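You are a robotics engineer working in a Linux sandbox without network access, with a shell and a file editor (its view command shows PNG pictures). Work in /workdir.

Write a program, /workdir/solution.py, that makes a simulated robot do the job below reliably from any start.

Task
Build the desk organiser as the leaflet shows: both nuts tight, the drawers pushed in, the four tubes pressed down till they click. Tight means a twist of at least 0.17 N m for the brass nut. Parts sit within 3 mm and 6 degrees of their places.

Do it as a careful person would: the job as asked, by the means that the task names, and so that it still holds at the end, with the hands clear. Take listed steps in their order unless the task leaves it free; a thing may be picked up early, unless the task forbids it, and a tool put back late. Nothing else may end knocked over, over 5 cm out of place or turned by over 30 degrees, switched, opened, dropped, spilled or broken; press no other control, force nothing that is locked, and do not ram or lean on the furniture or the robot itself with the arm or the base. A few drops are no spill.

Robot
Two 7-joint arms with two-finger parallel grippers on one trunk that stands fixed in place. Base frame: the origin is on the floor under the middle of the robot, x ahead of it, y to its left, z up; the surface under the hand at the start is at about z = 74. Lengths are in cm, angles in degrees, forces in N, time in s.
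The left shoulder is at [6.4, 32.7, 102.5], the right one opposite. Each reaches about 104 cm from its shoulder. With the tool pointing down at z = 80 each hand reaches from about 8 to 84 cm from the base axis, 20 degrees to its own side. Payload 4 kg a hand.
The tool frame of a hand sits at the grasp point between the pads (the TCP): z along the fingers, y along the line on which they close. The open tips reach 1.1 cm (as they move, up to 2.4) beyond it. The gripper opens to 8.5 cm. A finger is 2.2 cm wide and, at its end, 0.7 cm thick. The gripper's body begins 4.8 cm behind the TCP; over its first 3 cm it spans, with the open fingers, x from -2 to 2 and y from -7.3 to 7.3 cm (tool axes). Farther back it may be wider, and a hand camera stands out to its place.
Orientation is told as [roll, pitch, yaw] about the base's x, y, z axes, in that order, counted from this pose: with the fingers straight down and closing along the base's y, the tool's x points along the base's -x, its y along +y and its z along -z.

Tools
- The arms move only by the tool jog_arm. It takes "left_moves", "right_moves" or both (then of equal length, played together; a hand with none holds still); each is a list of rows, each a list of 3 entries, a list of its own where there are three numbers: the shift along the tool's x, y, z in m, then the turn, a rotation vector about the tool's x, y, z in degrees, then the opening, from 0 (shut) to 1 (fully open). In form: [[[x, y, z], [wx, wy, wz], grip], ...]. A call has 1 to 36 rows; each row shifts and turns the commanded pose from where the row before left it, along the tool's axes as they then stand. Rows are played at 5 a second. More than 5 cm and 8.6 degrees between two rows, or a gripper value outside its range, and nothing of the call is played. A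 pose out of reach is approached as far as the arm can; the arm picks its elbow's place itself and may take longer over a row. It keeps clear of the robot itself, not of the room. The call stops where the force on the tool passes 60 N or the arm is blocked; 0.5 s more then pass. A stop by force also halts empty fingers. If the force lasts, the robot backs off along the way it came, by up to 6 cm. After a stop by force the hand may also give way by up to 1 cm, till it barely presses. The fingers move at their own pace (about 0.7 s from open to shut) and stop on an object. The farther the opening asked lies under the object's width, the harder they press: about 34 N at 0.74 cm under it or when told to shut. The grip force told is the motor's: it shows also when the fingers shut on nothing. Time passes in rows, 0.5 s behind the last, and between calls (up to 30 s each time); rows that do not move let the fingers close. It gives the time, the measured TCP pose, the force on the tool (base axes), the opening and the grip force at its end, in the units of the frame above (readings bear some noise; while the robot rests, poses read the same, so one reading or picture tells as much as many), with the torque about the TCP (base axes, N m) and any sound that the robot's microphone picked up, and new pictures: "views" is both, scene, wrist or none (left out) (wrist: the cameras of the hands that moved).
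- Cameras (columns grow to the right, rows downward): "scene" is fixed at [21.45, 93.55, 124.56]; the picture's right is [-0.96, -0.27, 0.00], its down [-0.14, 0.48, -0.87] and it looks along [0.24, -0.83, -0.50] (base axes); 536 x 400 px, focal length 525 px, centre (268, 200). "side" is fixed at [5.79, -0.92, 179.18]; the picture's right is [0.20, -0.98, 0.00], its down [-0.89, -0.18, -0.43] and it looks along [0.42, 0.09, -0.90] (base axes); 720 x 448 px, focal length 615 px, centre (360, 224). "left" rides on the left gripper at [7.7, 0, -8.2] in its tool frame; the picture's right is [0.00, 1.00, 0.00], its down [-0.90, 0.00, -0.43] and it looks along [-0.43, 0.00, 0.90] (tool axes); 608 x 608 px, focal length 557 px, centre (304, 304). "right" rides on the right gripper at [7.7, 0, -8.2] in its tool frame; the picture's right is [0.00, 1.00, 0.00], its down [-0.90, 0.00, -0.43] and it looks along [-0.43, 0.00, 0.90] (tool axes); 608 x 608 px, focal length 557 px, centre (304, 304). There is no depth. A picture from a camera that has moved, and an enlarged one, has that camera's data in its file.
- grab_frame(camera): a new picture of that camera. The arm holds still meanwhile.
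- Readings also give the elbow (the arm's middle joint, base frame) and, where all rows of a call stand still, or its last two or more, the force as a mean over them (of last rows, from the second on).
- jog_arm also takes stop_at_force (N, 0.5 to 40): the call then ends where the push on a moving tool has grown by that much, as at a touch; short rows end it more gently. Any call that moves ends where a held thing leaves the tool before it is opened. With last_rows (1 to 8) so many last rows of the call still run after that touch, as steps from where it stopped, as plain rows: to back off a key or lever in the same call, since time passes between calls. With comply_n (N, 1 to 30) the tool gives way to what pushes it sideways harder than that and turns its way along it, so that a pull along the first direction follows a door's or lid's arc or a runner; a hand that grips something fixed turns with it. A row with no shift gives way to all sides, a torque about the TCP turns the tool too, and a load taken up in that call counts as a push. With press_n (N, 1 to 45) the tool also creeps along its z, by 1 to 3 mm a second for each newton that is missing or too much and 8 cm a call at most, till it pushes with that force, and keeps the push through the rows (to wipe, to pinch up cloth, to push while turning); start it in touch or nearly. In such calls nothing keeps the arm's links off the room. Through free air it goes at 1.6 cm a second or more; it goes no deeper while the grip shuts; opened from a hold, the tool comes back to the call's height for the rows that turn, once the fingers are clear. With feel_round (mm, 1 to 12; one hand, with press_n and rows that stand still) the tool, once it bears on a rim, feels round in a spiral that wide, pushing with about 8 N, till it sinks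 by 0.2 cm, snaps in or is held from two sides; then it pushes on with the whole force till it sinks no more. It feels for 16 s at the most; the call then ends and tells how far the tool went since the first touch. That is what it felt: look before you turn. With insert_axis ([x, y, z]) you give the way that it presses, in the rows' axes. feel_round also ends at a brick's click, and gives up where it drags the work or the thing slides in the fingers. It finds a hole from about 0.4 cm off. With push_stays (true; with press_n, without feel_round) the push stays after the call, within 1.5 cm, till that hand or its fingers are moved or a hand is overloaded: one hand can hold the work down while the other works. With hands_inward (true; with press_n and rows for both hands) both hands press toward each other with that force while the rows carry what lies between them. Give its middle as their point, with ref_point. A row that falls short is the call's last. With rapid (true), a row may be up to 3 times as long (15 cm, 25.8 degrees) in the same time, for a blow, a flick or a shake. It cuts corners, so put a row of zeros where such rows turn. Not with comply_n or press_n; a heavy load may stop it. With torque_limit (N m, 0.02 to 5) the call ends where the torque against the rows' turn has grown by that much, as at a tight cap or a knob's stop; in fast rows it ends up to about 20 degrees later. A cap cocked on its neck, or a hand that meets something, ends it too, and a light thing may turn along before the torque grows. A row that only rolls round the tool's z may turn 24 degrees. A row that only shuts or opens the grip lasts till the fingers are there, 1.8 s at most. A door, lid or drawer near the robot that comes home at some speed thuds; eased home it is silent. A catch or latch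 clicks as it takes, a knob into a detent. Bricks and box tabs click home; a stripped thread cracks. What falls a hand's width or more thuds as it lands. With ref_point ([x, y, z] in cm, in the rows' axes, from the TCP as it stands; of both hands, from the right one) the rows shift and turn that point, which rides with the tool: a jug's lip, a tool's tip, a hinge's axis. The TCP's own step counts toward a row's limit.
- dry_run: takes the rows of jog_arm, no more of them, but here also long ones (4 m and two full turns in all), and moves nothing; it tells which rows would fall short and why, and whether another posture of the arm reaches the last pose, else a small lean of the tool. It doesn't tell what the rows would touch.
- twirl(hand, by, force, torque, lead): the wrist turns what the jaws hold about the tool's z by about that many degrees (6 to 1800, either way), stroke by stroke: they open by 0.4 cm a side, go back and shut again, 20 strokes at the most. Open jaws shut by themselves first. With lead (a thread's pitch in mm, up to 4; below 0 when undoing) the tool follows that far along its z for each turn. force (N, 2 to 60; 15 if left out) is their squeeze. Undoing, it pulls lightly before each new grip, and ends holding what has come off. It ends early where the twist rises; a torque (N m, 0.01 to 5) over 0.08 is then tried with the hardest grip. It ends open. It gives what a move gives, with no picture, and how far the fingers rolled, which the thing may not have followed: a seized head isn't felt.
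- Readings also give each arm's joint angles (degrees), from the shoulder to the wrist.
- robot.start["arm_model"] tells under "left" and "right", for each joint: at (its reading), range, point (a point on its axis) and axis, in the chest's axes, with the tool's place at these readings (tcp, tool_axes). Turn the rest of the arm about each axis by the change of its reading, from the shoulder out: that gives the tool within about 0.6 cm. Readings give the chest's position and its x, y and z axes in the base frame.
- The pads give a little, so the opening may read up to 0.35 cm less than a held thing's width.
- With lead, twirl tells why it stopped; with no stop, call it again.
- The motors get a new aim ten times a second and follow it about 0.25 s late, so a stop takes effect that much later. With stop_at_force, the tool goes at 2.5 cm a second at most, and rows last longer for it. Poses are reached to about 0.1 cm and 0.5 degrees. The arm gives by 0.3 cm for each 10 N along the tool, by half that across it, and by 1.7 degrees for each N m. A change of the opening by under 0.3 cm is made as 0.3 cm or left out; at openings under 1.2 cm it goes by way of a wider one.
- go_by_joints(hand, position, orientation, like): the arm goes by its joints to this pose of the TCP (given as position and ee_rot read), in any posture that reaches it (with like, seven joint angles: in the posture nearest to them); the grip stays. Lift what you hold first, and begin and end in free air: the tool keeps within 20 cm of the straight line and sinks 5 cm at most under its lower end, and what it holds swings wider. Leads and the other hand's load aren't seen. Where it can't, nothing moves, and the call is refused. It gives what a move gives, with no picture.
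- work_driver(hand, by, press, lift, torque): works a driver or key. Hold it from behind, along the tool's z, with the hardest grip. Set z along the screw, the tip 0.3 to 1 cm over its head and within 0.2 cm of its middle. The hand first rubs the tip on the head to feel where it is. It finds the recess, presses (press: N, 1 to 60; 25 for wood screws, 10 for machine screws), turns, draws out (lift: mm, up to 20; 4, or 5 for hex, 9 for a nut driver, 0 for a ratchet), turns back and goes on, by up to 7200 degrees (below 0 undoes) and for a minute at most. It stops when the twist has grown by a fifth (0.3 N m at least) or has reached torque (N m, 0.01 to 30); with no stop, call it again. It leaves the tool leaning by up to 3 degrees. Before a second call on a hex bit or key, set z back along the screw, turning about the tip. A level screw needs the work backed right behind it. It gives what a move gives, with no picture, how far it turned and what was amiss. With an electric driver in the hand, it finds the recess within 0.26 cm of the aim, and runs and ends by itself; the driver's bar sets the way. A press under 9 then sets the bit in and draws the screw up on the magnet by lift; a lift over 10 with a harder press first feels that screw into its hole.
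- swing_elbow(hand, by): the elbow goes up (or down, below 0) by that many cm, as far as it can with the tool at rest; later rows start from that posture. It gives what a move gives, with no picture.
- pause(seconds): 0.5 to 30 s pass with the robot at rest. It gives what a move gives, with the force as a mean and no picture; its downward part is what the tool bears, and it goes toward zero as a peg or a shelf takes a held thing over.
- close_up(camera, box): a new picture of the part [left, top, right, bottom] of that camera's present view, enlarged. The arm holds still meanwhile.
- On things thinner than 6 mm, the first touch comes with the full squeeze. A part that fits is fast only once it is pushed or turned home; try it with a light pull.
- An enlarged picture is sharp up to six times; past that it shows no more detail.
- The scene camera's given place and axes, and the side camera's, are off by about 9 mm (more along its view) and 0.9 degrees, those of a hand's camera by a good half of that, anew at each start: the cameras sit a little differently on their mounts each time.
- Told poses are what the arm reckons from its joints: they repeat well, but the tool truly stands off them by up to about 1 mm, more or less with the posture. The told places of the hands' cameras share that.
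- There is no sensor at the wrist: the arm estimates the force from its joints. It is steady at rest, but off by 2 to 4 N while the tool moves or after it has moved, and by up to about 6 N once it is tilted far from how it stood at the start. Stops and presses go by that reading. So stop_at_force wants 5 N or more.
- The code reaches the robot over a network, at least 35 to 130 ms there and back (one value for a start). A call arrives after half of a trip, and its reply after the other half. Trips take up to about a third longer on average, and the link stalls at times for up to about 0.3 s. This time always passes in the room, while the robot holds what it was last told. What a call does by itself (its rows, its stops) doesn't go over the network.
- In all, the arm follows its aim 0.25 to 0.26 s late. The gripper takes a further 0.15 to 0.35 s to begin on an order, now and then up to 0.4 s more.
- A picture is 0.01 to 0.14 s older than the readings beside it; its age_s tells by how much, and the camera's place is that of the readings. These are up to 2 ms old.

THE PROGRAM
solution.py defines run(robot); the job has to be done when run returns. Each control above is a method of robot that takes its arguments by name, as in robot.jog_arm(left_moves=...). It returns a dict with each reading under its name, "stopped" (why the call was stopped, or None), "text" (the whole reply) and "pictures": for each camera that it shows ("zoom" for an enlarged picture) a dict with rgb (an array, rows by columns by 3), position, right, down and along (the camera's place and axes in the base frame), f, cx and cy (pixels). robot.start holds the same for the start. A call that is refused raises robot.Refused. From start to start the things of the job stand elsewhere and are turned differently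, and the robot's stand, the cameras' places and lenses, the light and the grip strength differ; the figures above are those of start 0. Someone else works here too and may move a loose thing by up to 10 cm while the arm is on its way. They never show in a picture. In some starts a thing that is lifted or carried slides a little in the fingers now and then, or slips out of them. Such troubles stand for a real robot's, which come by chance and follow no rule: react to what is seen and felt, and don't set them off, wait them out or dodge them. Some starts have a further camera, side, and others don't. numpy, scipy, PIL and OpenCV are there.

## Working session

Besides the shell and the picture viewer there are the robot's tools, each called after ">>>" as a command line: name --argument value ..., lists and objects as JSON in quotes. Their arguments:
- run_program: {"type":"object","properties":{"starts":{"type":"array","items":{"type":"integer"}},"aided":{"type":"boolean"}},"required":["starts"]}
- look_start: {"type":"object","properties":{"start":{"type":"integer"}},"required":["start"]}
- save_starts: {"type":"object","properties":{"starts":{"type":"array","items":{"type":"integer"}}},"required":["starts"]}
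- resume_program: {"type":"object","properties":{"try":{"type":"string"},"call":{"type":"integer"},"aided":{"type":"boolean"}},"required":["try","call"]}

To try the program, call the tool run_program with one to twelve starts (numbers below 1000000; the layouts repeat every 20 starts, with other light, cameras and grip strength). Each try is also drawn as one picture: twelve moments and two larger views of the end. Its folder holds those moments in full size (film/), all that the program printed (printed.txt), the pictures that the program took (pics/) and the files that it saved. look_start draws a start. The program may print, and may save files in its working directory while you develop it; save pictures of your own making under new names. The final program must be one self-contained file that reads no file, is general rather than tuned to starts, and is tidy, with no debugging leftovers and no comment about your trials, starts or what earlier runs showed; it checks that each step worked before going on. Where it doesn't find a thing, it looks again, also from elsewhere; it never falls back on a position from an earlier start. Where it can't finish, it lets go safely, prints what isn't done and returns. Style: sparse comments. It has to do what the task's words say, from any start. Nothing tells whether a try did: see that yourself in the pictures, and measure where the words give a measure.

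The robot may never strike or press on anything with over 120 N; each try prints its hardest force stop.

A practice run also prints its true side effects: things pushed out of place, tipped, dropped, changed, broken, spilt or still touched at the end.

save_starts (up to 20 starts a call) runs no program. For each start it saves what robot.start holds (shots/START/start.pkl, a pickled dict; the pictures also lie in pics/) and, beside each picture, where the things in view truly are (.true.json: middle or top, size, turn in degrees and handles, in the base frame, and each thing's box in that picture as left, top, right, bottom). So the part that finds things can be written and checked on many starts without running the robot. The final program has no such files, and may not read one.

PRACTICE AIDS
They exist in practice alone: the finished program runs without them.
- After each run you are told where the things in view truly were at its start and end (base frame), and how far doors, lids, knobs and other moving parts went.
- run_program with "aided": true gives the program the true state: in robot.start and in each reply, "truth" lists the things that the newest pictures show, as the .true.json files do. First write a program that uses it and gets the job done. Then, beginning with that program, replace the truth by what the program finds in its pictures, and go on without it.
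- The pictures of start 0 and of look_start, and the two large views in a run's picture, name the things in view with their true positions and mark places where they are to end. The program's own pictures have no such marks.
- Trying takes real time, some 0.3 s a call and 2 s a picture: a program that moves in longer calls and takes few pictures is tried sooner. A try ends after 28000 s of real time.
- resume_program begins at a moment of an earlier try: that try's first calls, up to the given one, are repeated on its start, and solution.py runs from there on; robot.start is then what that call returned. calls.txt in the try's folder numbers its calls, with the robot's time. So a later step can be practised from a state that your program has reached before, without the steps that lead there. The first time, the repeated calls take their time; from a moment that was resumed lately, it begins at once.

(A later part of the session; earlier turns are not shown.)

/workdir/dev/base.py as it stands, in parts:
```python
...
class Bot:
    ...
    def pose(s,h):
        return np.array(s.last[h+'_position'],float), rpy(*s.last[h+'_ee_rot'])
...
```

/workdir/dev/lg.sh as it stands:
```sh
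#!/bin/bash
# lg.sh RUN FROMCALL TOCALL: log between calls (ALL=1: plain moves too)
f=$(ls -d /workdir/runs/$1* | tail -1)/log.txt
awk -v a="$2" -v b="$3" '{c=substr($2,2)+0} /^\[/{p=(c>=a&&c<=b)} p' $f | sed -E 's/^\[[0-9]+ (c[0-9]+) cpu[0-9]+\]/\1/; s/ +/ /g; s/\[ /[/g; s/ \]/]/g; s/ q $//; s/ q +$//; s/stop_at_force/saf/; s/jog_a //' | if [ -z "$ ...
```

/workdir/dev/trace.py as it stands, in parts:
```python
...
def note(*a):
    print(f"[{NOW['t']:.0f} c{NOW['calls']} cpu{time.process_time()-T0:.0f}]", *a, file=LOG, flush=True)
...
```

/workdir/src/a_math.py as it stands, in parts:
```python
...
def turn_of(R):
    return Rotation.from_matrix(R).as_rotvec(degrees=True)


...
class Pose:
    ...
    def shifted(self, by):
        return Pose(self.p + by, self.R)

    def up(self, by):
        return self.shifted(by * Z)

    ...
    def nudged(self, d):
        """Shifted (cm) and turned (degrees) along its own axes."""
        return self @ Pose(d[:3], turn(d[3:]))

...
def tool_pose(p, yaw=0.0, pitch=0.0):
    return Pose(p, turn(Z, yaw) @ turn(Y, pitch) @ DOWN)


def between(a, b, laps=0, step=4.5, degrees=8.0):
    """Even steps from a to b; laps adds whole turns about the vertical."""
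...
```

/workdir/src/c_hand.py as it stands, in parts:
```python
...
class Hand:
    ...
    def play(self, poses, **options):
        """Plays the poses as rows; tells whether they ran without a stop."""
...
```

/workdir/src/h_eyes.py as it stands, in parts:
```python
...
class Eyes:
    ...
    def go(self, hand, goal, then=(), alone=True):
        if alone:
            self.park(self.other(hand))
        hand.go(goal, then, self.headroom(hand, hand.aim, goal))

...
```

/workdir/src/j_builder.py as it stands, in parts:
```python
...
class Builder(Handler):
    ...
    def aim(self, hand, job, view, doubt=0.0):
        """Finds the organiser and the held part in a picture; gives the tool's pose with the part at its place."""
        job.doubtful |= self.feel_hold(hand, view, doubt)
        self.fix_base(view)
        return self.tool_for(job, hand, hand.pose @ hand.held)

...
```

```bash
cd /workdir && cat src/d_parts.py | sed -n 1,244p
```

```text
ALONG_X = np.array([Y, Z, X]).T
ALONG_Y = np.array([X, Z, -Y]).T


def oblong(x0, x1, y0, y1):
    return np.array([[x0, y0], [x1, y0], [x1, y1], [x0, y1]], float)


def circle(radius, x=0.0, y=0.0, n=32):
    a = np.arange(n) * 2 * np.pi / n
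    return np.c_[x + radius * np.cos(a), y + radius * np.sin(a)]


def rounded(x0, x1, y0, y1, r):
    arcs = circle(r, n=24)[np.arange(25) % 24]
    centres = [(x1 - r, y1 - r), (x0 + r, y1 - r), (x0 + r, y0 + r), (x1 - r, y0 + r)]
    return np.vstack([arcs[6 * i:6 * i + 7] + c for i, c in enumerate(centres)])


def mirrored(half):
    return np.array(half + [(-x, y) for x, y in half[::-1]], float)


def walk(outline, spacing):
    """Points along a closed outline, with the direction and the number of the side at each."""
    sides = np.roll(outline, -1, 0) - outline
    lengths = np.linalg.norm(sides, axis=1)
    n = max(int(lengths.sum() / spacing), 12)
    s = (np.arange(n) + 0.5) * lengths.sum() / n
    i = np.searchsorted(np.cumsum(lengths), s)
    return outline[i] + unit(sides[i]) * (s - np.cumsum(lengths)[i] + lengths[i])[:, None], unit(sides[i]), i


def lifted(points, z):
    return np.c_[points, np.full(len(points), z)]


class Prism:
    """A convex outline drawn out from low to high along the third of the axes."""

    def __init__(self, outline, low, high, paint="wood", axes=np.eye(3), sharp=True):
        self.outline = cv2.convexHull(np.float32(outline))[:, 0].astype(float)
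        self.low, self.high, self.paint, self.axes, self.sharp = low, high, paint, axes, sharp
        sides = unit(np.roll(self.outline, -1, 0) - self.outline)
        self.flanks = lifted(np.c_[sides[:, 1], -sides[:, 0]], 0)
        self.normals = np.vstack([self.flanks, Z, -Z]) @ axes.T
        self.offsets = np.r_[(self.flanks[:, :2] * self.outline).sum(1), high, -low]
        self.corners = np.vstack([lifted(self.outline, low), lifted(self.outline, high)]) @ axes.T

    def distance(self, points):
        return (points @ self.normals.T - self.offsets).max(1)

    def hides(self, eye, points, margin):
        rate = (points - eye) @ self.normals.T
        room = self.offsets + margin - self.normals @ eye
        t = room / np.where(abs(rate) < 1e-9, 1e-9, rate)
        enter, leave = np.where(rate < 0, t, 0).max(1), np.where(rate >= 0, t, 1).min(1)
        return enter < leave

    def edges(self, spacing):
        """Rows of point, direction, the normals of both faces, and kind (1: an outline, 2: a hole's rim, 3: a crease)."""
        points, along, i = walk(self.outline, spacing)
        rows = [np.c_[lifted(points, z), lifted(along, 0), self.flanks[i], np.tile(n, (len(i), 1)), 0 * i]
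                for z, n in ((self.low, -Z), (self.high, Z))]
        count = max(1, int((self.high - self.low) / spacing))
        for corner, a, b in zip(self.outline, self.flanks, np.roll(self.flanks, 1, 0)):
            rows.append([np.r_[corner, z, Z, a, b, a @ b > 0.88]
                         for z in self.low + (np.arange(count) + 0.5) / count * (self.high - self.low)])
        rows = np.vstack(rows)
        return np.c_[(rows[:, :12].reshape(-1, 3) @ self.axes.T).reshape(-1, 12), rows[:, 12]]

    def skin(self, spacing):
        """Rows of point and normal on the faces."""
        def ticks(a, b):
            n = max(1, round((b - a) / spacing))
            return a + (np.arange(n) + 0.5) / n * (b - a)

        points, _, i = walk(self.outline, spacing)
        rows = [np.c_[lifted(points, z), self.flanks[i]] for z in ticks(self.low, self.high)]
        grid = np.array(list(itertools.product(*map(ticks, self.outline.min(0), self.outline.max(0)))))
        grid = grid[(grid @ self.flanks[:, :2].T - self.offsets[:-2]).max(1) < -0.05]
        rows += [np.c_[lifted(grid, z), np.tile(n, (len(grid), 1))] for z, n in ((self.low, -Z), (self.high, Z))]
        return (np.vstack(rows).reshape(-1, 3) @ self.axes.T).reshape(-1, 6)


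def box(x0, x1, y0, y1, z0, z1, paint="wood", sharp=True):
    return Prism(oblong(x0, x1, y0, y1), z0, z1, paint, sharp=sharp)


def plate(outline, paint="wood"):
    return Prism(outline, -0.3, 0.3, paint, ALONG_Y)


class Shape:
    """Prisms with holes (outline, height, facing), sampled for edges and colours."""

    def __init__(self, prisms, holes=(), spacing=0.25, grain=0.6, creases=False):
        self.prisms, self.members = prisms, [(self, Pose())]
        self.corners = np.vstack([p.corners for p in prisms])
        self.low, self.high = self.corners.min(0), self.corners.max(0)
        self.middle = (self.low + self.high) / 2
        self.radius = np.linalg.norm(self.corners - self.middle, axis=1).max()
        edges, skin, self.paints = [np.zeros((0, 13))], [], []
        for prism in prisms:
            others = [p for p in prisms if p is not prism]
            if prism.sharp:
                e = prism.edges(spacing)
                across = 0.03 * (e[:, 6:9] - e[:, 9:12]) * (1 - e[:, 12:])
                edges.append(e[(clearance(others, e[:, :3] + across) > -0.005)
                               & (clearance(others, e[:, :3] - across) > -0.005)])
                for flank, end in ((e[:, 6:9], e[:, 9:12]), (e[:, 9:12], e[:, 6:9])) if creases else ():
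                    inner = ((clearance(others, e[:, :3] + 0.03 * (flank + end)) < 0) & (e[:, 12] == 0)
                             & (clearance(others, e[:, :3] + 0.03 * (flank - end)) > 0))
                    edges.append(np.c_[e[:, :6], flank, -end, 0 * e[:, 12] + 3][inner])
            s = prism.skin(grain)
            s = s[clearance(others, s[:, :3] + 0.03 * s[:, 3:]) > 0]
            for outline, _, _ in holes:
                if prism.paint == "wood":
                    s = s[Prism(outline, -99, 99).distance(s[:, :3]) > 0.15]
            skin.append(s)
            self.paints += [prism.paint] * len(s)
        for outline, z, facing in holes:
            points, along, i = walk(outline, spacing / 1.5)
            inward = lifted(np.c_[-along[:, 1], along[:, 0]], 0)
            edges.append(np.c_[lifted(points, z), lifted(along, 0), inward, np.tile(facing * Z, (len(i), 1)), 0 * i + 2])
        self.edges, self.skin, self.paints = np.vstack(edges), np.vstack(skin), np.array(self.paints)
        self.hull = np.vstack([self.skin[:, :3], self.corners] + [p.edges(grain)[:, :3] for p in prisms if len(p.outline) < 9])

    def distance(self, points, horizon):
        near = points[((points > self.low - horizon) & (points < self.high + horizon)).all(1)]
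        return float(clearance(self.prisms, near).min(initial=horizon))


class Assembly:
    """Several (shape, pose) that move as one; only those shown are sampled, but all hide what is behind them."""

    def __init__(self, shown, others):
        def placed(rows, pose, n):
            turned = (rows[:, 3:n].reshape(-1, 3) @ pose.R.T).reshape(len(rows), -1)
            return np.c_[pose @ rows[:, :3], turned, rows[:, n:]]

        self.edges = np.vstack([placed(s.edges, pose, 12) for s, pose in shown])
        self.skin = np.vstack([placed(s.skin, pose, 6) for s, pose in shown])
        self.paints = np.concatenate([s.paints for s, _ in shown])
        self.members, self.middle, self.radius = shown + others, shown[0][0].middle, shown[0][0].radius


def room_between(a, pose_a, b, pose_b, horizon=1.5):
    """About how far apart two shapes are, up to the horizon."""
    d = pose_a.inv @ pose_b
    if norm(d @ b.middle - np.clip(d @ b.middle, a.low, a.high)) > b.radius + horizon:
        return horizon
    return min(a.distance(d @ b.hull, horizon), b.distance(d.inv @ a.hull, horizon))


def clearance(prisms, points):
    return np.min([p.distance(points) for p in prisms], axis=0) if prisms else np.full(len(points), 99.0)


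def slot(x, y, length):
    return oblong(x - length / 2 - 0.02, x + length / 2 + 0.02, y - 0.32, y + 0.32)


def tab(x, length, root, way):
    shank, tip = sorted((root, root + 0.66 * way)), sorted((root + 0.66 * way, root + 0.8 * way))
    return [box(x - length / 2, x + length / 2, -0.3, 0.3, *shank),
            box(x - length / 2 + 0.14, x + length / 2 - 0.14, -0.16, 0.16, *tip)]


def tube(length, paint):
    return Shape([Prism(circle(1.5), 0, length, paint), Prism(circle(1.0), -0.66, 0, paint),
                  Prism(circle(0.86), -0.8, -0.66, paint)], [(circle(1.32), length, 1)])


# Frames: x to the back, y to the left, z up from the face that the part rests on when built in.
BOARD_TOP, FLOOR_TOP, WALL_HEIGHT, DECK_THICKNESS, ROD_TOP = 1.3, 1.3, 4.2, 0.9, 7.3
DECK_TOP = FLOOR_TOP + WALL_HEIGHT + DECK_THICKNESS
WALL_SLOTS = [slot(x, y, 2.0) for x in (-2.8, 2.8) for y in (-10, 0, 10)]
KNOB = vec(-5.79, 0, 2.18)
RODS = [(2.0, 11.9), (2.0, -11.9)]
TUBE_HOLES = {"green": (-2.7, 3.0), "yellow": (-2.7, 7.7), "blue": (2.7, 3.0), "pink": (2.7, 7.7)}
TUBE_LENGTHS = {"green": 6.0, "yellow": 6.0, "blue": 9.0, "pink": 9.0}
SHAPES = {
    "floor": Shape([Prism(rounded(-7.2, 5.5, -13.5, 13.5, 0.6), 0.15, FLOOR_TOP),
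                    box(4.05, 4.85, 0.8, 9.2, FLOOR_TOP, 2.5), box(4.05, 4.85, -9.2, -0.8, FLOOR_TOP, 2.5)]
                   + [Prism(circle(0.25, *rod, n=8), FLOOR_TOP, ROD_TOP, "steel", sharp=False) for rod in RODS],
                   [(s, FLOOR_TOP, 1) for s in WALL_SLOTS], spacing=0.4, grain=1.2),
    "deck": Shape([Prism(rounded(-5.5, 5.5, -13.5, 13.5, 0.6), 0, DECK_THICKNESS),
                   plate(mirrored([(1.58, 0.9), (2.95, 5.9), (2.95, 6.15), (2.42, 7.45), (2.15, 7.78), (1.75, 7.9)]))],
                  [(s, DECK_THICKNESS, 1) for s in WALL_SLOTS + [slot(0, -2.8, 2.4), slot(0, -5.6, 2.4), slot(0, -8.2, 5.0)]
                   + [circle(1.025, *h) for h in TUBE_HOLES.values()] + [circle(0.32, *r) for r in RODS]],
                  spacing=0.4, grain=1.2),
    "wall": Shape([box(-5, 5, -0.3, 0.3, 0, WALL_HEIGHT)]
                  + [p for x in (-2.8, 2.8) for p in tab(x, 2.0, 0, -1) + tab(x, 2.0, WALL_HEIGHT, 1)], spacing=0.2),
    "cheek": Shape([plate(mirrored([(2.2, 0), (2.0, 2.68)]))] + tab(0, 2.4, 0, -1)
                   + [plate(vec((2.0, 2.68), (1.7, 4.4), (0.9, 4.4), (0.45, 3.6), (0.45, 2.68)) * (s, 1)) for s in (1, -1)],
                   spacing=0.12, grain=0.45),
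    "divider": Shape([plate(mirrored([(4.8, 0), (4.8, 5.5), (4.73, 6.02), (4.45, 6.6), (3.98, 7.08), (3.4, 7.4), (2.8, 7.5)]),
                            "teal")] + tab(0, 5.0, 0, -1), spacing=0.2),
    "reel": Shape([Prism(circle(2.4, n=48), -0.95, 0.95, "tape", ALONG_Y), Prism(circle(1.44), -0.96, 0.96, "red", ALONG_Y),
                   Prism(circle(0.4, n=16), -1.95, 1.95, "red", ALONG_Y)], spacing=0.2, grain=0.45),
    "nut": Shape([Prism(circle(1.24), 0.5, 1.31, "brass"), Prism(circle(1.16), 0.4, 1.4, "brass"),
                  Prism(circle(0.63, n=24), 0, 0.4, "brass")],
                 [(circle(0.27), 1.4, 1), (circle(0.27), 0, -1)], spacing=0.15, grain=0.35),
    "drawer": Shape([box(-4.47, 4.47, -4.53, 4.53, 0.03, 0.42), box(-4.47, -4.08, -4.53, 4.53, 0.42, 3.9),
                     box(4.08, 4.47, -4.53, 4.53, 0.42, 3.9), box(-4.08, 4.08, -4.53, -4.14, 0.42, 3.9),
                     box(-4.08, 4.08, 4.14, 4.53, 0.42, 3.9), box(-4.51, -4.47, -4.53, 4.53, 0.03, 3.9, "teal"),
                     Prism(circle(0.69, 0, KNOB[2], 24), KNOB[0], -4.51, "brass", ALONG_X)], grain=0.7, creases=True),
    "board": Shape([box(-15, 15, -11.65, 11.65, 0, BOARD_TOP, "board")], spacing=0.7, grain=1.8),
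    "leaflet": Shape([Prism(vec((0, 0), (16, 0), (16, 40), (10, 40)), -35, 20.5, axes=ALONG_Y, sharp=False)], grain=5),
    **{colour: tube(length, colour) for colour, length in TUBE_LENGTHS.items()},
}


def tip_reach(opening):
    return float(np.interp(opening, (0, 2, 4, 6, 8.5), (2.4, 2.36, 2.2, 1.85, 1.1)))


@functools.lru_cache(maxsize=None)
def _gripper(opening):
    h, tip = opening / 2, tip_reach(opening)
    knuckle = (6.4 + 0.6 * min(opening / 4, 1), -7.4 - opening / 8.5)
    prisms = [box(-2, 2, -2.4, 2.4, -7, -4.7, sharp=False), Prism(circle(4.3, n=12), -14.5, -7, sharp=False),
              Prism(circle(4.8, n=12), -36, -14.5, sharp=False), box(-5.8, -3, -2, 2, -14, -7.2, sharp=False),
              Prism(vec((3, -10.5), (6.2, -7.2), (9.8, -8.9), (8.3, -12.2), (3, -13.5)), -2.3, 2.3, axes=ALONG_Y, sharp=False)]
    for side in (1, -1):
        for half_width, outline in (
                (1.1, [(h, tip), (h + 0.7, tip), (h + 0.7, tip - 3.75), (h, tip - 3.75)]),
                (0.75, [(h + 0.7, tip - 0.6), (h + 1.15, tip - 0.6), (h + 1.35, tip - 1.2), (h + 1.35, tip - 3.75),
                        (h + 0.7, tip - 3.75)]),
                (1.45, [(h + 0.1, tip - 3.75), (h + 1.35, tip - 3.75), (h + 2.85, tip - 4.3), knuckle, (knuckle[0], -9.5),
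                        (2.4, -9.5), (min(h, 2.4), -6)]),
                (2.0, [(h + 0.1, tip - 4.2), (h + 1.4, tip - 4.2), (2.4, -9), (0.6, -9)])):
            prisms.append(Prism(np.array(outline) * (side, 1), -half_width, half_width, axes=ALONG_X, sharp=False))
    shape = Shape(prisms, grain=0.5)
    cells = np.where(shape.hull[:, 2:] > -3, 0.35, np.where(shape.hull[:, 2:] > -14, 1.0, 2.2))
    shape.hull = shape.hull[np.unique(np.c_[np.round(shape.hull / cells), cells], axis=0, return_index=True)[1]]
    return shape


def gripper(opening):
    return _gripper(round(float(opening) * 5) / 5)
```

```bash
cd /workdir && ALL=1 W=220 dev/lg.sh 017_start105 60 135 | grep -v "look\b" | head -120
```

```text
c60 FIT 17 refit wall [13] [66.09 28.25 75.32] y177.2 t0.0 q0.83 s0.92 c0.83 n220 d[0.02 -0.01 0.05 -0.05 0.01 -0.02]
c61 l 2 [64.91 28.21 82.18] [0.1 -14.9 -2.6] F [-0.3 -1.9 -0.8] w 2.41 0.0
c62 FIT 18 refit wall [13, 14] [66.1 28.24 75.32] y177.3 t0.0 q0.85 s0.93 c0.82 n438 d[-0.01 0.01 0. 0. 0.01 0.04]
c63 l 1 [65.03 28.24 81.77] [0.1 -14.9 -2.6] F [0.3 -1.7 -0.2] w 2.41 0.1
c64 ! l 6 {'saf': 8} [65.71 28.18 79.28] [0.1 -14.9 -2.6] F [0.1 -2.2 -0.3] w 2.41 0.0
c65 l 1 [65.71 28.18 79.3] [0.1 -14.9 -2.6] F [0.4 -2.3 0.] w 0.61 37.1
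c66 l 3 [65.7 28.22 80.76] [0.1 -14.9 -2.6] F [0. -1.2 -1.3] w 0.61 37.4
c66 PLACE left tool [65.53 -9.18 79.29] yaw 1 tilt 15 pt [0. 0. 2.4] w 0.6 cost 0.61
c68 l 16 [65.55 -7.18 82.45] [0.1 -15.3 1.2] F [0.8 -1.7 -1.8] w 0.61 37.4 q [28 62 -28 52 40 62 122] 
c69 FIT 19 held wall [15] [66.01 -7.17 78.47] y-178.8 t0.6 q0.91 s0.93 c0.95 n164 d[-0.04 0.01 -0. 0.1 0.19 -0.06]
c69 in tool [0.01 -0.01 1.64] [0.11 -0.24 0.03] [0.94, 0.93, 0.9, 0.7, 0.67]
c69 FIT 20 base organiser [15] [65.66 0.79 73.97] y1.5 t0.0 q0.95 s0.98 c0.97 n148 d[-0.03 -0.04 -0.09 0.03 -0.01 -0.01]
c69 goal [65.5 -9.22 79.25]
c70 l 2 [65.5 -9.25 81.22] [0.1 -14.7 1.6] F [0.3 -3. -2.1] w 0.61 37.3
c71 l 3 [65.5 -9.23 80.42] [0.1 -14.7 1.6] F [-0.5 -3.4 -1.5] w 0.61 37.0
c72 ! l 8 {'saf': 14} [65.51 -9.27 79.87] [0.2 -14.7 1.6] F [-0.2 -1.8 -2.1] w 0.61 36.9 q ['stopped in row 8 (left hand): FORCE']
c73 ! l 6 {'saf': 17} [65.52 -9.24 79.3] [0.1 -14.9 1.5] F [-1.1 -1.1 5.2] w 0.61 36.8
c74 l 1 [65.55 -9.2 79.32] [0.1 -14.8 1.5] F [0.5 -2.9 -1.7] w 0.61 37.6
c75 l 1 [65.54 -9.2 79.35] [0. -14.8 1.5] F [0.6 -2.1 -1.2] w 2.41 0.1
c76 l 3 [63.83 -9.26 85.63] [0. -14.8 1.5] F [-0.6 -2.4 -2.3] w 2.41 0.0
c77 FIT 21 base organiser [16] [65.67 0.78 73.98] y1.5 t0.0 q0.89 s0.90 c0.98 n407 d[0.01 -0.01 0.01 -0.07 0.04 0.07]
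c77 FIT 22 fit wall [16] [65.93 -9.22 75.31] y1.5 t0.1 q0.94 s0.95 c0.96 n217 d[-0.01 -0. 0.02 -0.07 0.02 -0.]
c77 off right wall [-0.01 -0. 0.02] [-0.07 0.02 -0.]
c77 === JOB middle wall
c77 PICK wall left tool [66.32 32.73 79.26] yaw -3 tilt 0 pt [0. 0. 2.4] w 0.6 cost 0.00
c79 l 14 [66.49 32.8 85.74] [0. -0.2 -2.8] F [-0.6 -2.8 -0.9] w 2.41 0.1 q [-16 55 -37 65 31 70 164] 
c80 FIT 23 refit wall [17] [66.33 32.72 75.32] y-2.7 t0.0 q0.94 s0.96 c0.94 n175 d[0.01 -0.01 0.05 -0.06 -0.04 -0.]
c81 l 2 [66.47 32.77 82.3] [0. -0.1 -2.8] F [0.1 -2.1 -1.1] w 2.41 0.1
c82 FIT 24 refit wall [17, 18] [66.33 32.73 75.31] y-2.7 t0.0 q0.92 s0.93 c0.95 n352 d[-0. 0. -0. 0.01 -0. 0.01]
c83 l 1 [66.48 32.74 81.87] [0. -0.2 -2.8] F [-0.2 -2.5 -0.9] w 2.41 0.0
c84 ! l 6 {'saf': 8} [66.47 32.75 79.31] [0. -0.1 -2.8] F [0.4 -1.9 0.4] w 2.41 0.2
c85 l 1 [66.48 32.74 79.34] [0. -0.1 -2.8] F [0.4 -2. 0.7] w 0.61 37.0
c86 l 3 [66.54 32.78 80.9] [0. -0.2 -2.8] F [-0.2 -1.9 -1.2] w 0.61 37.6
c86 PLACE left tool [65.67 0.79 79.27] yaw 2 tilt 0 pt [0. 0. 2.4] w 0.6 cost 0.19
c88 l 13 [65.67 2.8 82.54] [0. -0.3 1.2] F [1.2 -2.7 -1.1] w 0.61 37.2 q [16 64 -33 46 30 75 139] 
c89 FIT 25 held wall [19] [65.54 2.81 78.49] y1.1 t0.2 q0.76 s0.89 c0.80 n121 d[0.01 0.01 -0.02 0.09 0.01 -0.1]
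c89 in tool [0.15 0.01 1.63] [-0.08 0.17 0.04] [0.89, 0.89, 0.61, 0.52, 0.85]
c89 FIT 26 base organiser [19] [65.65 0.79 73.99] y1.5 t0.0 q0.97 s0.99 c0.97 n195 d[-0.02 0.01 0.01 0.06 -0.03 -0.07]
c89 goal [65.8 0.78 79.32]
c90 l 2 [65.69 0.76 81.36] [0. -0.3 1.2] F [0.2 -3.1 -0.9] w 0.61 36.9
c91 l 3 [65.79 0.83 80.48] [-0.1 -0.1 1.7] F [-0.7 -2.1 -1.] w 0.61 36.9
c92 l 3 [65.8 0.67 80.52] [-0.1 -0.1 1.4] F [-0.7 -2.4 -0.7] w 0.61 37.4
c93 l 3 [65.85 0.89 80.52] [-0.1 -0.1 1.7] F [-0.2 -2.5 -0.9] w 0.61 36.9
c94 ! l 8 {'saf': 14} [65.81 0.83 79.32] [-0.2 0. 1.7] F [-0.2 -1.8 4.4] w 0.61 37.3
c95 l 1 [65.79 0.83 79.32] [-0.2 0. 1.7] F [0.4 -2.1 -0.5] w 2.41 0.1
c96 l 3 [65.76 0.85 85.54] [-0.2 -0.1 1.7] F [-0.3 -3. -1.5] w 2.41 0.0
c97 FIT 27 base organiser [20] [65.63 0.79 73.98] y1.5 t0.0 q0.95 s0.96 c0.94 n457 d[-0.02 -0. -0.01 -0.06 0.01 0.06]
c97 FIT 28 fit wall [20] [65.63 0.78 75.28] y1.7 t0.2 q0.93 s0.95 c0.94 n174 d[0. -0.01 -0. -0.2 0.01 0.15]
c97 off middle wall [0. -0.01 -0.] [-0.2 0.01 0.15]
c97 === JOB left wall
c97 PICK wall left tool [66.13 37.25 79.22] yaw -3 tilt 15 pt [0. 0. 2.4] w 0.6 cost 0.27
c99 l 12 [64.33 37.35 85.49] [0. -15.1 -2.5] F [-0.7 -3.2 -1.6] w 2.41 0.1 q [-27 44 -36 90 36 41 160] 
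c100 FIT 29 refit wall [21] [66.49 37.21 75.32] y-2.8 t0.0 q0.93 s0.94 c0.95 n220 d[-0.05 -0.03 0.03 -0.15 0.07 -0.03]
c101 l 2 [65.2 37.32 82.1] [0. -15.1 -2.5] F [-0.1 -2. -1.3] w 2.41 0.0
c102 FIT 30 refit wall [21, 22] [66.52 37.22 75.32] y-2.8 t0.0 q0.92 s0.93 c0.95 n428 d[0.03 0.01 0. -0. -0. -0.01]
c103 l 1 [65.33 37.29 81.8] [0. -15.1 -2.5] F [0.1 -1.6 -1.5] w 2.41 0.0
c104 ! l 6 {'saf': 8} [66.04 37.28 79.27] [0. -15.1 -2.5] F [-0.8 -2.9 -1.3] w 2.41 0.0
c105 l 1 [66.03 37.29 79.26] [0. -15.1 -2.5] F [-0.8 -2.9 -1.3] w 0.61 37.0
c106 l 3 [66.03 37.3 80.78] [0. -15.1 -2.5] F [-0.4 -2.8 -1.6] w 0.61 37.1
c106 PLACE left tool [64.95 10.77 79.21] yaw 2 tilt 15 pt [0. 0. 2.4] w 0.6 cost 0.50
c108 l 13 [64.9 8.77 82.43] [-0.1 -15.5 1.5] F [-0.3 -2.2 -1.3] w 0.61 37.2 q [11 51 -28 78 41 47 125] 
c109 FIT 31 held wall [23] [65.45 8.79 78.49] y1.4 t0.5 q0.88 s0.91 c0.95 n161 d[0.03 0.01 0. 0.13 -0.12 -0.03]
c109 in tool [-0.1 0. 1.62] [-0.03 0.04 0.08] [0.91, 0.91, 0.88, 0.68, 0.8]
c109 FIT 32 base organiser [23] [65.65 0.77 73.98] y1.6 t0.0 q0.88 s0.89 c0.95 n180 d[0.02 -0.02 0. -0. 0.03 0.1]
c109 goal [64.85 10.75 79.22]
c110 l 2 [64.9 10.79 81.17] [-0.3 -15. 2.1] F [-0.6 -1.3 -0.6] w 0.61 37.2
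c111 l 3 [64.83 10.74 80.42] [0.4 -15.1 1.5] F [-0.2 -1.8 -1.2] w 0.61 37.2
c112 l 3 [64.8 10.78 80.43] [-0.3 -15. 1.8] F [0.6 -1. -1.8] w 0.61 37.5
c113 l 3 [64.92 10.76 80.48] [-0.4 -15.1 1.7] F [0.4 -2.5 -1.] w 0.61 37.4
c114 ! l 8 {'saf': 14} [64.91 10.73 79.92] [-0.3 -15. 1.7] F [0.1 -1.9 -0.9] w 0.61 37.4 q ['stopped in row 8 (left hand): FORCE']
c115 ! l 7 {'saf': 17} [64.89 10.75 79.88] [-0.3 -15. 1.7] F [0. -1.6 -0.8] w 0.61 37.5 q ['stopped in row 7 (left hand): FORCE']
c116 ! l 8 {'press_n': 14, 'feel_round': 3, 'insert_axis': [0.2588190451025208, 0.005057552690283634, 0.9659125856168377]} [65.29 11.43 79.24] [-0.3 -15.3 0.5] F [-2.9 -4.9 5.] w 0.61 37.6 q ['the left tool went since th
c117 l 1 [65.27 11.42 79.24] [-0.3 -15.3 0.5] F [-0.6 -3.3 -1.3] w 2.41 0.1
c118 l 3 [63.58 11.81 85.01] [0.2 -15. 0.9] F [0. -1.8 -1.5] w 2.41 0.1
c119 l 2 [63.7 11.39 85.55] [-0.5 -15.3 0.2] F [-0.8 -1.7 -1.5] w 2.41 0.0
c120 FIT 33 base organiser [24] [65.52 0.8 74.01] y0.2 t0.0 q0.38 s0.39 c0.93 n445 d[-0.13 0.04 0.03 0.04 -0.03 -1.42]
c120 FIT 34 base organiser [24] [65.84 1.39 74.01] y0.2 t0.0 q0.86 s0.87 c0.96 n448 d[0.07 0. 0.03 0.01 -0.01 0.11]
c120 FIT 35 base organiser [24] [65.05 1.39 74.01] y0.4 t0.0 q0.65 s0.66 c0.93 n381 d[-0.12 0. 0.02 0.01 -0.03 0.25]
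c120 FIT 36 base organiser [24] [66.6 1.4 74.02] y0.3 t0.0 q0.54 s0.56 c0.88 n453 d[0.03 0.01 0.04 0.02 -0.04 0.14]
c120 FIT 37 base organiser [24] [64.75 1.39 74.01] y0.4 t0.0 q0.61 s0.62 c0.92 n375 d[0.18 0. 0.03 0.01 -0.04 0.27]
c120 FIT 38 base organiser [24] [65.52 0.8 73.99] y0.2 t0.0 q0.38 s0.39 c0.94 n445 d[-0. 0. -0.03 0.02 0.03 -0.03]
c120 FIT 39 fit wall [24] [65.83 11.4 75.29] y0.4 t0.1 q0.94 s0.96 c0.95 n215 d[0.04 0.01 -0.01 0.1 -0.08 0.11]
c120 off left wall [0.04 0.01 -0.01] [0.1 -0.08 0.11]
c120 === JOB deck
c120 PICK deck left tool [49.39 0.97 81.35] yaw -5 tilt 0 pt [0. 0. 5.6] w 0.6 cost 0.00
c121 l 1 [63.7 11.39 85.53] [-0.5 -15.3 0.2] F [-0.7 -1.7 -1.6] w 2.99 0.1
c123 l 7 [49.34 1.04 87.88] [-0.2 0. -5.5] F [-0.1 -1.8 -0.5] w 2.99 0.0
c124 FIT 40 refit deck [25] [49.32 0.94 74.01] y-5.1 t0.0 q0.93 s0.94 c0.98 n520 d[-0.07 -0.04 -0.05 0.01 0.02 -0.05]
c125 l 2 [49.3 0.94 84.34] [-0.1 0. -5.5] F [0.3 -3. 0.2] w 2.99 0.1
c126 FIT 41 refit deck [25, 26] [49.31 0.94 74.01] y-5.1 t0.0 q0.93 s0.93 c0.98 n934 d[-0.01 0. 0. 0.01 -0. 0.01]
c127 l 1 [49.3 0.99 83.94] [-0.2 0. -5.5] F [0.6 -2.7 0.3] w 2.99 0.0
c128 ! l 6 {'saf': 8} [49.27 1.01 81.38] [-0.2 0. -5.5] F [1. -2.7 -1.] w 2.99 0.0
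c129 l 1 [49.32 0.95 81.38] [-0.1 0.1 -5.4] F [0.2 -1.8 0.5] w 0.61 37.9
c130 l 3 [49.35 0.99 82.91] [-0.2 0. -5.4] F [0.6 -1.6 -3.] w 0.61 37.6
c130 PLACE left tool [65.84 1.4 86.8] yaw 0 tilt 0 pt [0. 0. 5.6] w 0.6 cost 0.51
c130 PRINT deck: the left hand does not reach [70. 1. 93.]
c131 ! pause l 0 {'seconds': 0.5} [49.33 0.98 82.87] [-0.2 0.1 -5.5] F [0.6 -1.6 -2.9] w 0.61 37.7 q [16 50 -37 83 32 58 125] 
c132 ! pause r 0 {'seconds': 0.5} [30.04 -46.01 105.92] [-0.1 -0.1 44.8] F [0.1 1.3 -0.5] w 8.53 0.2 q [-25 -4 4 108 0 76 -107] 
c133 l 1 [49.26 1.02 85.89] [-0.2 0.1 -5.4] F [-1. -2.4 -3.5] w 0.61 37.8
c133 PLACE left tool [65.84 1.4 86.8] yaw 0 tilt 0 pt [0. 0. 5.6] w 0.6 cost 0.51
c133 PRINT deck: the left hand does not reach [70. 1. 93.]
c134 ! pause l 0 {'seconds': 0.5} [49.29 0.99 85.9] [-0.2 0.1 -5.4] F [-1.1 -2.7 -3.3] w 0.61 38.2 q [16 47 -38 82 31 62 126] 
c135 ! pause r 0 {'seconds': 0.5} [30.04 -46.01 105.92] [-0.1 -0.1 44.9] F [0. 1.3 -0.5] w 8.53 0.0 q [-25 -4 4 108 0 76 -107] 
```

```bash
cd /workdir && cat dev/make.sh && cat > dev/exp_noise.py <<'EOF'
def DEV(robot):
    b = Builder(robot); h = b.left
    out = []
    def err(tag, g):
        d = np.r_[h.pose.p - g.p, turn_of(h.pose.R @ g.R.T)]
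        note('ERR', tag, np.round(d, 2), np.round(h.q, 1))
    for goal in (tool_pose((64.85, 10.75, 95), 2, -15), tool_pose((50, 0, 95), 0, 0)):
        h.go(goal.up(2), (), 95); err('go', goal.up(2))
        for i in range(3):
            h.play([h.aim]); err('still', h.aim)
        for i in range(4):
            h.play(between(h.aim, goal.up(0.4).nudged([0, 0, 0, 0, 0, 1.2])) + [goal, goal]); err('wig', goal)
        for i in range(3):
            h.play([goal.up(1.5)]); err('up', h.aim)
            h.play(between(h.aim, goal, step=0.2), stop_at_force=14); err('down.2', goal)
        for i in range(6):
            h.play([h.aim.up(-0.2)]); err('step.2', h.aim)
        for i in range(4):
            h.play([h.aim.shifted(0.04 * X)]); err('x.04', h.aim)
        for i in range(4):
            h.play([h.aim.nudged([0, 0, 0, 0, 0, 0.2])]); err('yaw.2', h.aim)
        for i in range(3):
            h.play([h.aim.up(-0.3).shifted(0.04 * X)]); err('x.04 z.3', h.aim)
EOF
dev/make.sh dev/exp_noise.py
```

```text
#!/bin/bash
# make.sh [final | extra dev files]
cd /workdir
if [ "$1" = final ]; then cat src/*.py > solution.py; else cat src/*.py dev/trace.py "$@" > solution.py; fi
python -m py_compile solution.py
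```

>>> run_program --starts '[105]'

```text
start 105: the program ran to its end; ended at 63 s after 64 calls; force stops 0; side effects: none; picture: runs/018_start105/film.png
truly, at the start (base frame, cm): organiser floor middle [64.8, 0.8, 77.6], turned -88.0 degrees; handled deck middle [49.3, 0.9, 77.9], turned -95.0 degrees; side wall middle [66.5, 37.2, 77.4], turned -93.0 degrees; side wall middle [66.3, 32.7, 77.4], turned -93.0 degrees; side wall middle [66.1, 28.2, 77.4], turned -93.0 degrees; little drawer middle [54.3, -21.4, 77.2], turned -90.0 degrees; little drawer middle [54.3, -33.6, 77.2], turned -90.0 degrees; forked cheek middle [55.1, 37.8, 77.1], turned -93.0 degrees; forked cheek middle [54.8, 33.3, 77.1], turned -93.0 degrees; tape reel middle [53.4, 24.3, 76.9], turned -93.0 degrees; note divider middle [65.8, 21.8, 78.6], turned -93.0 degrees; brass nut middle [47.5, 37.1, 76.0], turned 87.0 degrees; brass nut middle [48.2, 41.0, 76.0], turned -13.0 degrees; pencil tube middle [69.0, -30.3, 79.4], turned 90.0 degrees; pencil tube middle [69.0, -19.1, 79.4], turned 90.0 degrees; pencil tube middle [54.0, -43.4, 75.5], turned 177.0 degrees
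truly, at the end (base frame, cm): organiser floor middle [64.8, 0.8, 77.6], turned -88.0 degrees; handled deck middle [49.3, 0.9, 77.9], turned -95.0 degrees; side wall middle [66.5, 37.2, 77.4], turned -93.0 degrees; side wall middle [66.3, 32.7, 77.4], turned -93.0 degrees; side wall middle [66.1, 28.2, 77.4], turned -93.0 degrees; little drawer middle [54.3, -21.4, 77.2], turned -90.0 degrees; little drawer middle [54.3, -33.6, 77.2], turned -90.0 degrees; forked cheek middle [55.1, 37.8, 77.1], turned -93.0 degrees; forked cheek middle [54.8, 33.3, 77.1], turned -93.0 degrees; tape reel middle [53.4, 24.3, 76.9], turned -93.0 degrees; note divider middle [65.8, 21.8, 78.6], turned -93.0 degrees; brass nut middle [47.5, 37.1, 76.0], turned 87.0 degrees; brass nut middle [48.2, 41.0, 76.0], turned -13.0 degrees; pencil tube middle [69.0, -30.3, 79.4], turned 90.0 degrees; pencil tube middle [69.0, -19.1, 79.4], turned 90.0 degrees; pencil tube middle [54.0, -43.4, 75.5], turned 177.0 degrees
```

```bash
cd /workdir && grep ERR runs/018_start105/log.txt | cut -d']' -f2- | sed -E 's/ +/ /g'
```

```text
 ERR go [-0.04 -0.04 -0.05 -0. -0. 0.2 ] [ 0.9 46. -49.4 68.3 45.7 70.2 128. ]
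 ERR still [-0.05 -0.03 -0.03 0. -0.1 0.2 ] [ 0.8 45.9 -49.4 68.3 45.6 70.1 128. ]
 ERR still [-0.05 -0.03 -0.04 0. -0.1 0.2 ] [ 0.8 45.9 -49.4 68.3 45.6 70.1 128. ]
 ERR still [-0.05 -0.03 -0.04 -0. -0. 0.2 ] [ 0.8 45.9 -49.4 68.3 45.6 70.1 128. ]
 ERR wig [ 0.01 0. -0.01 0.1 0. -0.17] [ 0.7 46.9 -48.7 70.3 46.5 67.7 127.2]
 ERR wig [0. 0.01 0.03 0.1 0. 0.03] [ 0.8 46.8 -48.6 70.3 46.5 67.7 127. ]
 ERR wig [-0.01 -0.01 0.02 0.1 -0.1 0.13] [ 0.8 46.8 -48.5 70.4 46.5 67.5 126.9]
 ERR wig [-0.02 -0.01 -0.02 0.1 -0.1 0.03] [ 0.8 46.8 -48.5 70.5 46.5 67.5 126.9]
 ERR up [ 0. 0.02 0.05 0.1 -0.1 0.03] [ 0.9 46. -48.9 68.8 45.6 69.4 128.1]
 ERR down.2 [ 0.03 0.04 0.03 0.1 -0.1 0.03] [ 0.9 46.8 -48.3 70.4 46.3 67.5 127. ]
 ERR up [ 0.03 0.03 0.01 0.1 -0.1 0.13] [ 0.9 46. -48.7 68.8 45.5 69.3 128.1]
 ERR down.2 [-0.01 0.02 0.03 0.1 -0.1 0.03] [ 0.9 46.6 -48.1 70.4 46.2 67.4 127.1]
 ERR up [-0.05 0. 0.09 0.1 -0.1 0.03] [ 0.5 46.3 -50.1 68.9 46.6 69.8 127.5]
 ERR down.2 [-0.05 -0.02 0.03 0.1 -0.1 0.03] [ 0.5 47.1 -49.5 70.4 47.3 67.9 126.5]
 ERR step.2 [-0.05 0. 0.03 0.1 -0.1 0.03] [ 0.5 47.2 -49.4 70.7 47.4 67.7 126.3]
 ERR step.2 [-0.05 0. 0.01 0.1 -0.1 0.03] [ 0.5 47.3 -49.3 70.9 47.5 67.4 126.2]
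 ERR step.2 [-0.05 -0.02 -0.02 0.1 -0.1 0.03] [ 0.5 47.4 -49.2 71.1 47.6 67.1 126. ]
 ERR step.2 [-0.04 -0.01 0.08 0.1 -0.1 0.13] [ 0.5 47.4 -49.1 71.3 47.6 66.9 125.9]
 ERR step.2 [-0.04 -0.04 0.08 0.1 -0.1 0.13] [ 0.5 47.5 -49. 71.5 47.7 66.6 125.8]
 ERR step.2 [-0.04 -0.01 0.08 0.1 -0.1 0.03] [ 0.5 47.6 -49. 71.6 47.8 66.4 125.7]
 ERR x.04 [ 0. 0.03 0.07 0.1 -0.1 0.03] [ 0.4 47.7 -49. 71.5 47.8 66.5 125.8]
 ERR x.04 [-0.05 0.02 0.06 0.1 -0.1 0.03] [ 0.4 47.7 -49. 71.5 47.8 66.5 125.8]
 ERR x.04 [-0.02 -0.06 0.1 0.1 -0.1 0.13] [ 0.6 47.8 -48.9 71.3 47.8 66.6 125.8]
 ERR x.04 [ 0.02 0. 0.09 0.1 -0.1 0.03] [ 0.5 47.8 -48.9 71.1 47.8 66.6 126. ]
 ERR yaw.2 [ 0.01 -0.01 0.08 0.05 -0.1 0.22] [ 0.5 47.9 -48.9 71.2 47.8 66.6 126. ]
 ERR yaw.2 [ 0.01 0. 0.09 -0. -0.1 -0.09] [ 0.4 47.9 -49.1 71.2 47.8 66.5 126.5]
 ERR yaw.2 [ 0.01 -0.01 0.08 -0.06 -0.1 0.11] [ 0.4 47.9 -49.1 71.2 47.8 66.5 126.4]
 ERR yaw.2 [ 0.02 -0.01 0.09 -0.11 -0.1 -0.2 ] [ 0.2 47.9 -49.2 71.3 47.9 66.4 126.9]
 ERR x.04 z.3 [-0.02 0.03 0.01 -0.11 -0.1 -0.2 ] [ 0.3 48.1 -49.1 71.6 48. 66. 126.7]
 ERR x.04 z.3 [-0.08 0.02 0.02 -0.11 -0.1 -0.2 ] [ 0.3 48.2 -48.9 71.9 48.2 65.6 126.5]
 ERR x.04 z.3 [-0.04 0.07 0.01 -0.11 -0.1 -0.1 ] [ 0.2 48.4 -48.8 72.1 48.3 65.3 126.4]
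 ERR go [-0.06 0.06 0.04 0. 0. 0. ] [ 12.2 45.6 -52.7 68.6 35.1 81.5 119.3]
 ERR still [-0.04 0.07 0.02 0. 0. 0. ] [ 12.2 45.6 -52.7 68.6 35.1 81.5 119.3]
 ERR still [-0.04 0.07 0.03 0. 0. 0. ] [ 12.2 45.6 -52.7 68.6 35.1 81.5 119.3]
 ERR still [-0.04 0.07 0.03 0. 0. 0. ] [ 12.2 45.6 -52.7 68.6 35.1 81.5 119.3]
 ERR wig [-0.01 0.04 0. 0.1 0.1 -0. ] [ 12.1 46.7 -52.1 70.6 35.8 79. 118.5]
 ERR wig [-0.05 0.04 0.09 0.1 0.1 0.1 ] [ 12.1 46.6 -52.1 70.6 35.7 79. 118.4]
 ERR wig [-0.04 0.04 0.08 0.1 0.1 0.1 ] [ 12.1 46.6 -52.1 70.6 35.7 79. 118.5]
 ERR wig [-0.03 0.02 0.03 0.1 0.1 0.1 ] [ 12.1 46.7 -52. 70.7 35.7 78.9 118.5]
 ERR up [-0.07 -0.07 0.09 -0. 0.1 0.1 ] [ 12. 46.3 -53.7 68.9 36.1 81.4 118.5]
 ERR down.2 [ 0. -0. 0. 0.1 0.1 0.1] [ 11.8 47.1 -53.2 70.6 36.6 79.3 117.9]
 ERR up [-0.02 0.03 0.07 -0. 0.1 0.1 ] [ 11.9 46.3 -53.5 68.9 35.9 81.3 118.6]
 ERR down.2 [-0.01 0.01 -0.05 0.1 0.1 0.1 ] [ 11.8 47.1 -53. 70.7 36.5 79.2 118. ]
 ERR up [-0.04 0.06 0.07 -0. 0.1 0.1 ] [ 11.9 46.2 -53.4 69.1 35.8 81.1 118.7]
 ERR down.2 [-0.07 0.02 -0.1 0.1 0.1 -0. ] [ 11.8 47. -52.9 70.8 36.4 79. 118. ]
 ERR step.2 [-0.03 0.01 -0.07 0.1 0.1 0.1 ] [ 11.9 47.1 -52.8 70.9 36.5 78.8 118. ]
 ERR step.2 [-0.05 0.02 -0.07 0.1 0.1 0.1 ] [ 11.8 47.2 -52.7 71.1 36.6 78.6 117.9]
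 ERR step.2 [-0.03 0.02 -0.06 0.1 0.1 0.1 ] [ 11.8 47.3 -52.7 71.4 36.6 78.3 117.8]
 ERR step.2 [-0.05 0.02 0.01 0.1 0.1 0.1 ] [ 11.8 47.4 -52.6 71.5 36.7 78.1 117.7]
 ERR step.2 [-0.04 -0.01 -0.03 0.1 0.1 0.1 ] [ 11.8 47.5 -52.6 71.7 36.8 77.8 117.6]
 ERR step.2 [-0.03 -0.01 0. 0.1 0.1 0.1 ] [ 11.8 47.6 -52.5 71.9 36.8 77.5 117.6]
 ERR x.04 [-0.08 -0.01 0.01 0.1 0.1 0.1 ] [ 11.8 47.6 -52.5 71.9 36.8 77.5 117.6]
 ERR x.04 [-0.05 0.05 -0.01 0.1 0.1 0.1 ] [ 11.7 47.6 -52.5 71.8 36.8 77.6 117.7]
 ERR x.04 [ 0. -0.03 0. 0.1 0.1 0.1 ] [ 11.9 47.8 -52.4 71.6 36.9 77.7 117.7]
 ERR x.04 [-0.04 -0.04 0. 0.1 0.1 0.1 ] [ 11.9 47.7 -52.5 71.6 36.9 77.6 117.7]
 ERR yaw.2 [-0.04 -0.04 0. 0.1 0.1 0.3 ] [ 11.9 47.7 -52.5 71.6 36.9 77.6 117.7]
 ERR yaw.2 [ 0. -0.01 0.01 0. 0.1 0. ] [ 11.8 47.8 -52.6 71.5 37. 77.7 118.2]
 ERR yaw.2 [-0.01 -0.01 0.02 0.1 0.1 0.2 ] [ 11.8 47.8 -52.6 71.6 37. 77.7 118.2]
 ERR yaw.2 [-0.01 -0.01 0.04 0.1 0.1 -0.2 ] [ 11.8 47.8 -52.7 71.5 37. 77.8 118.7]
 ERR x.04 z.3 [-0.06 -0.03 -0.05 0.1 0.1 -0.1 ] [ 11.8 48. -52.5 71.8 37.2 77.3 118.5]
 ERR x.04 z.3 [-0.04 0.06 -0.07 0.1 0.1 -0.1 ] [ 11.7 48.3 -52.4 72.1 37.3 77. 118.5]
 ERR x.04 z.3 [-0.07 0.04 0.02 0.1 0.1 -0.1 ] [ 11.7 48.4 -52.3 72.3 37.4 76.6 118.4]
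```

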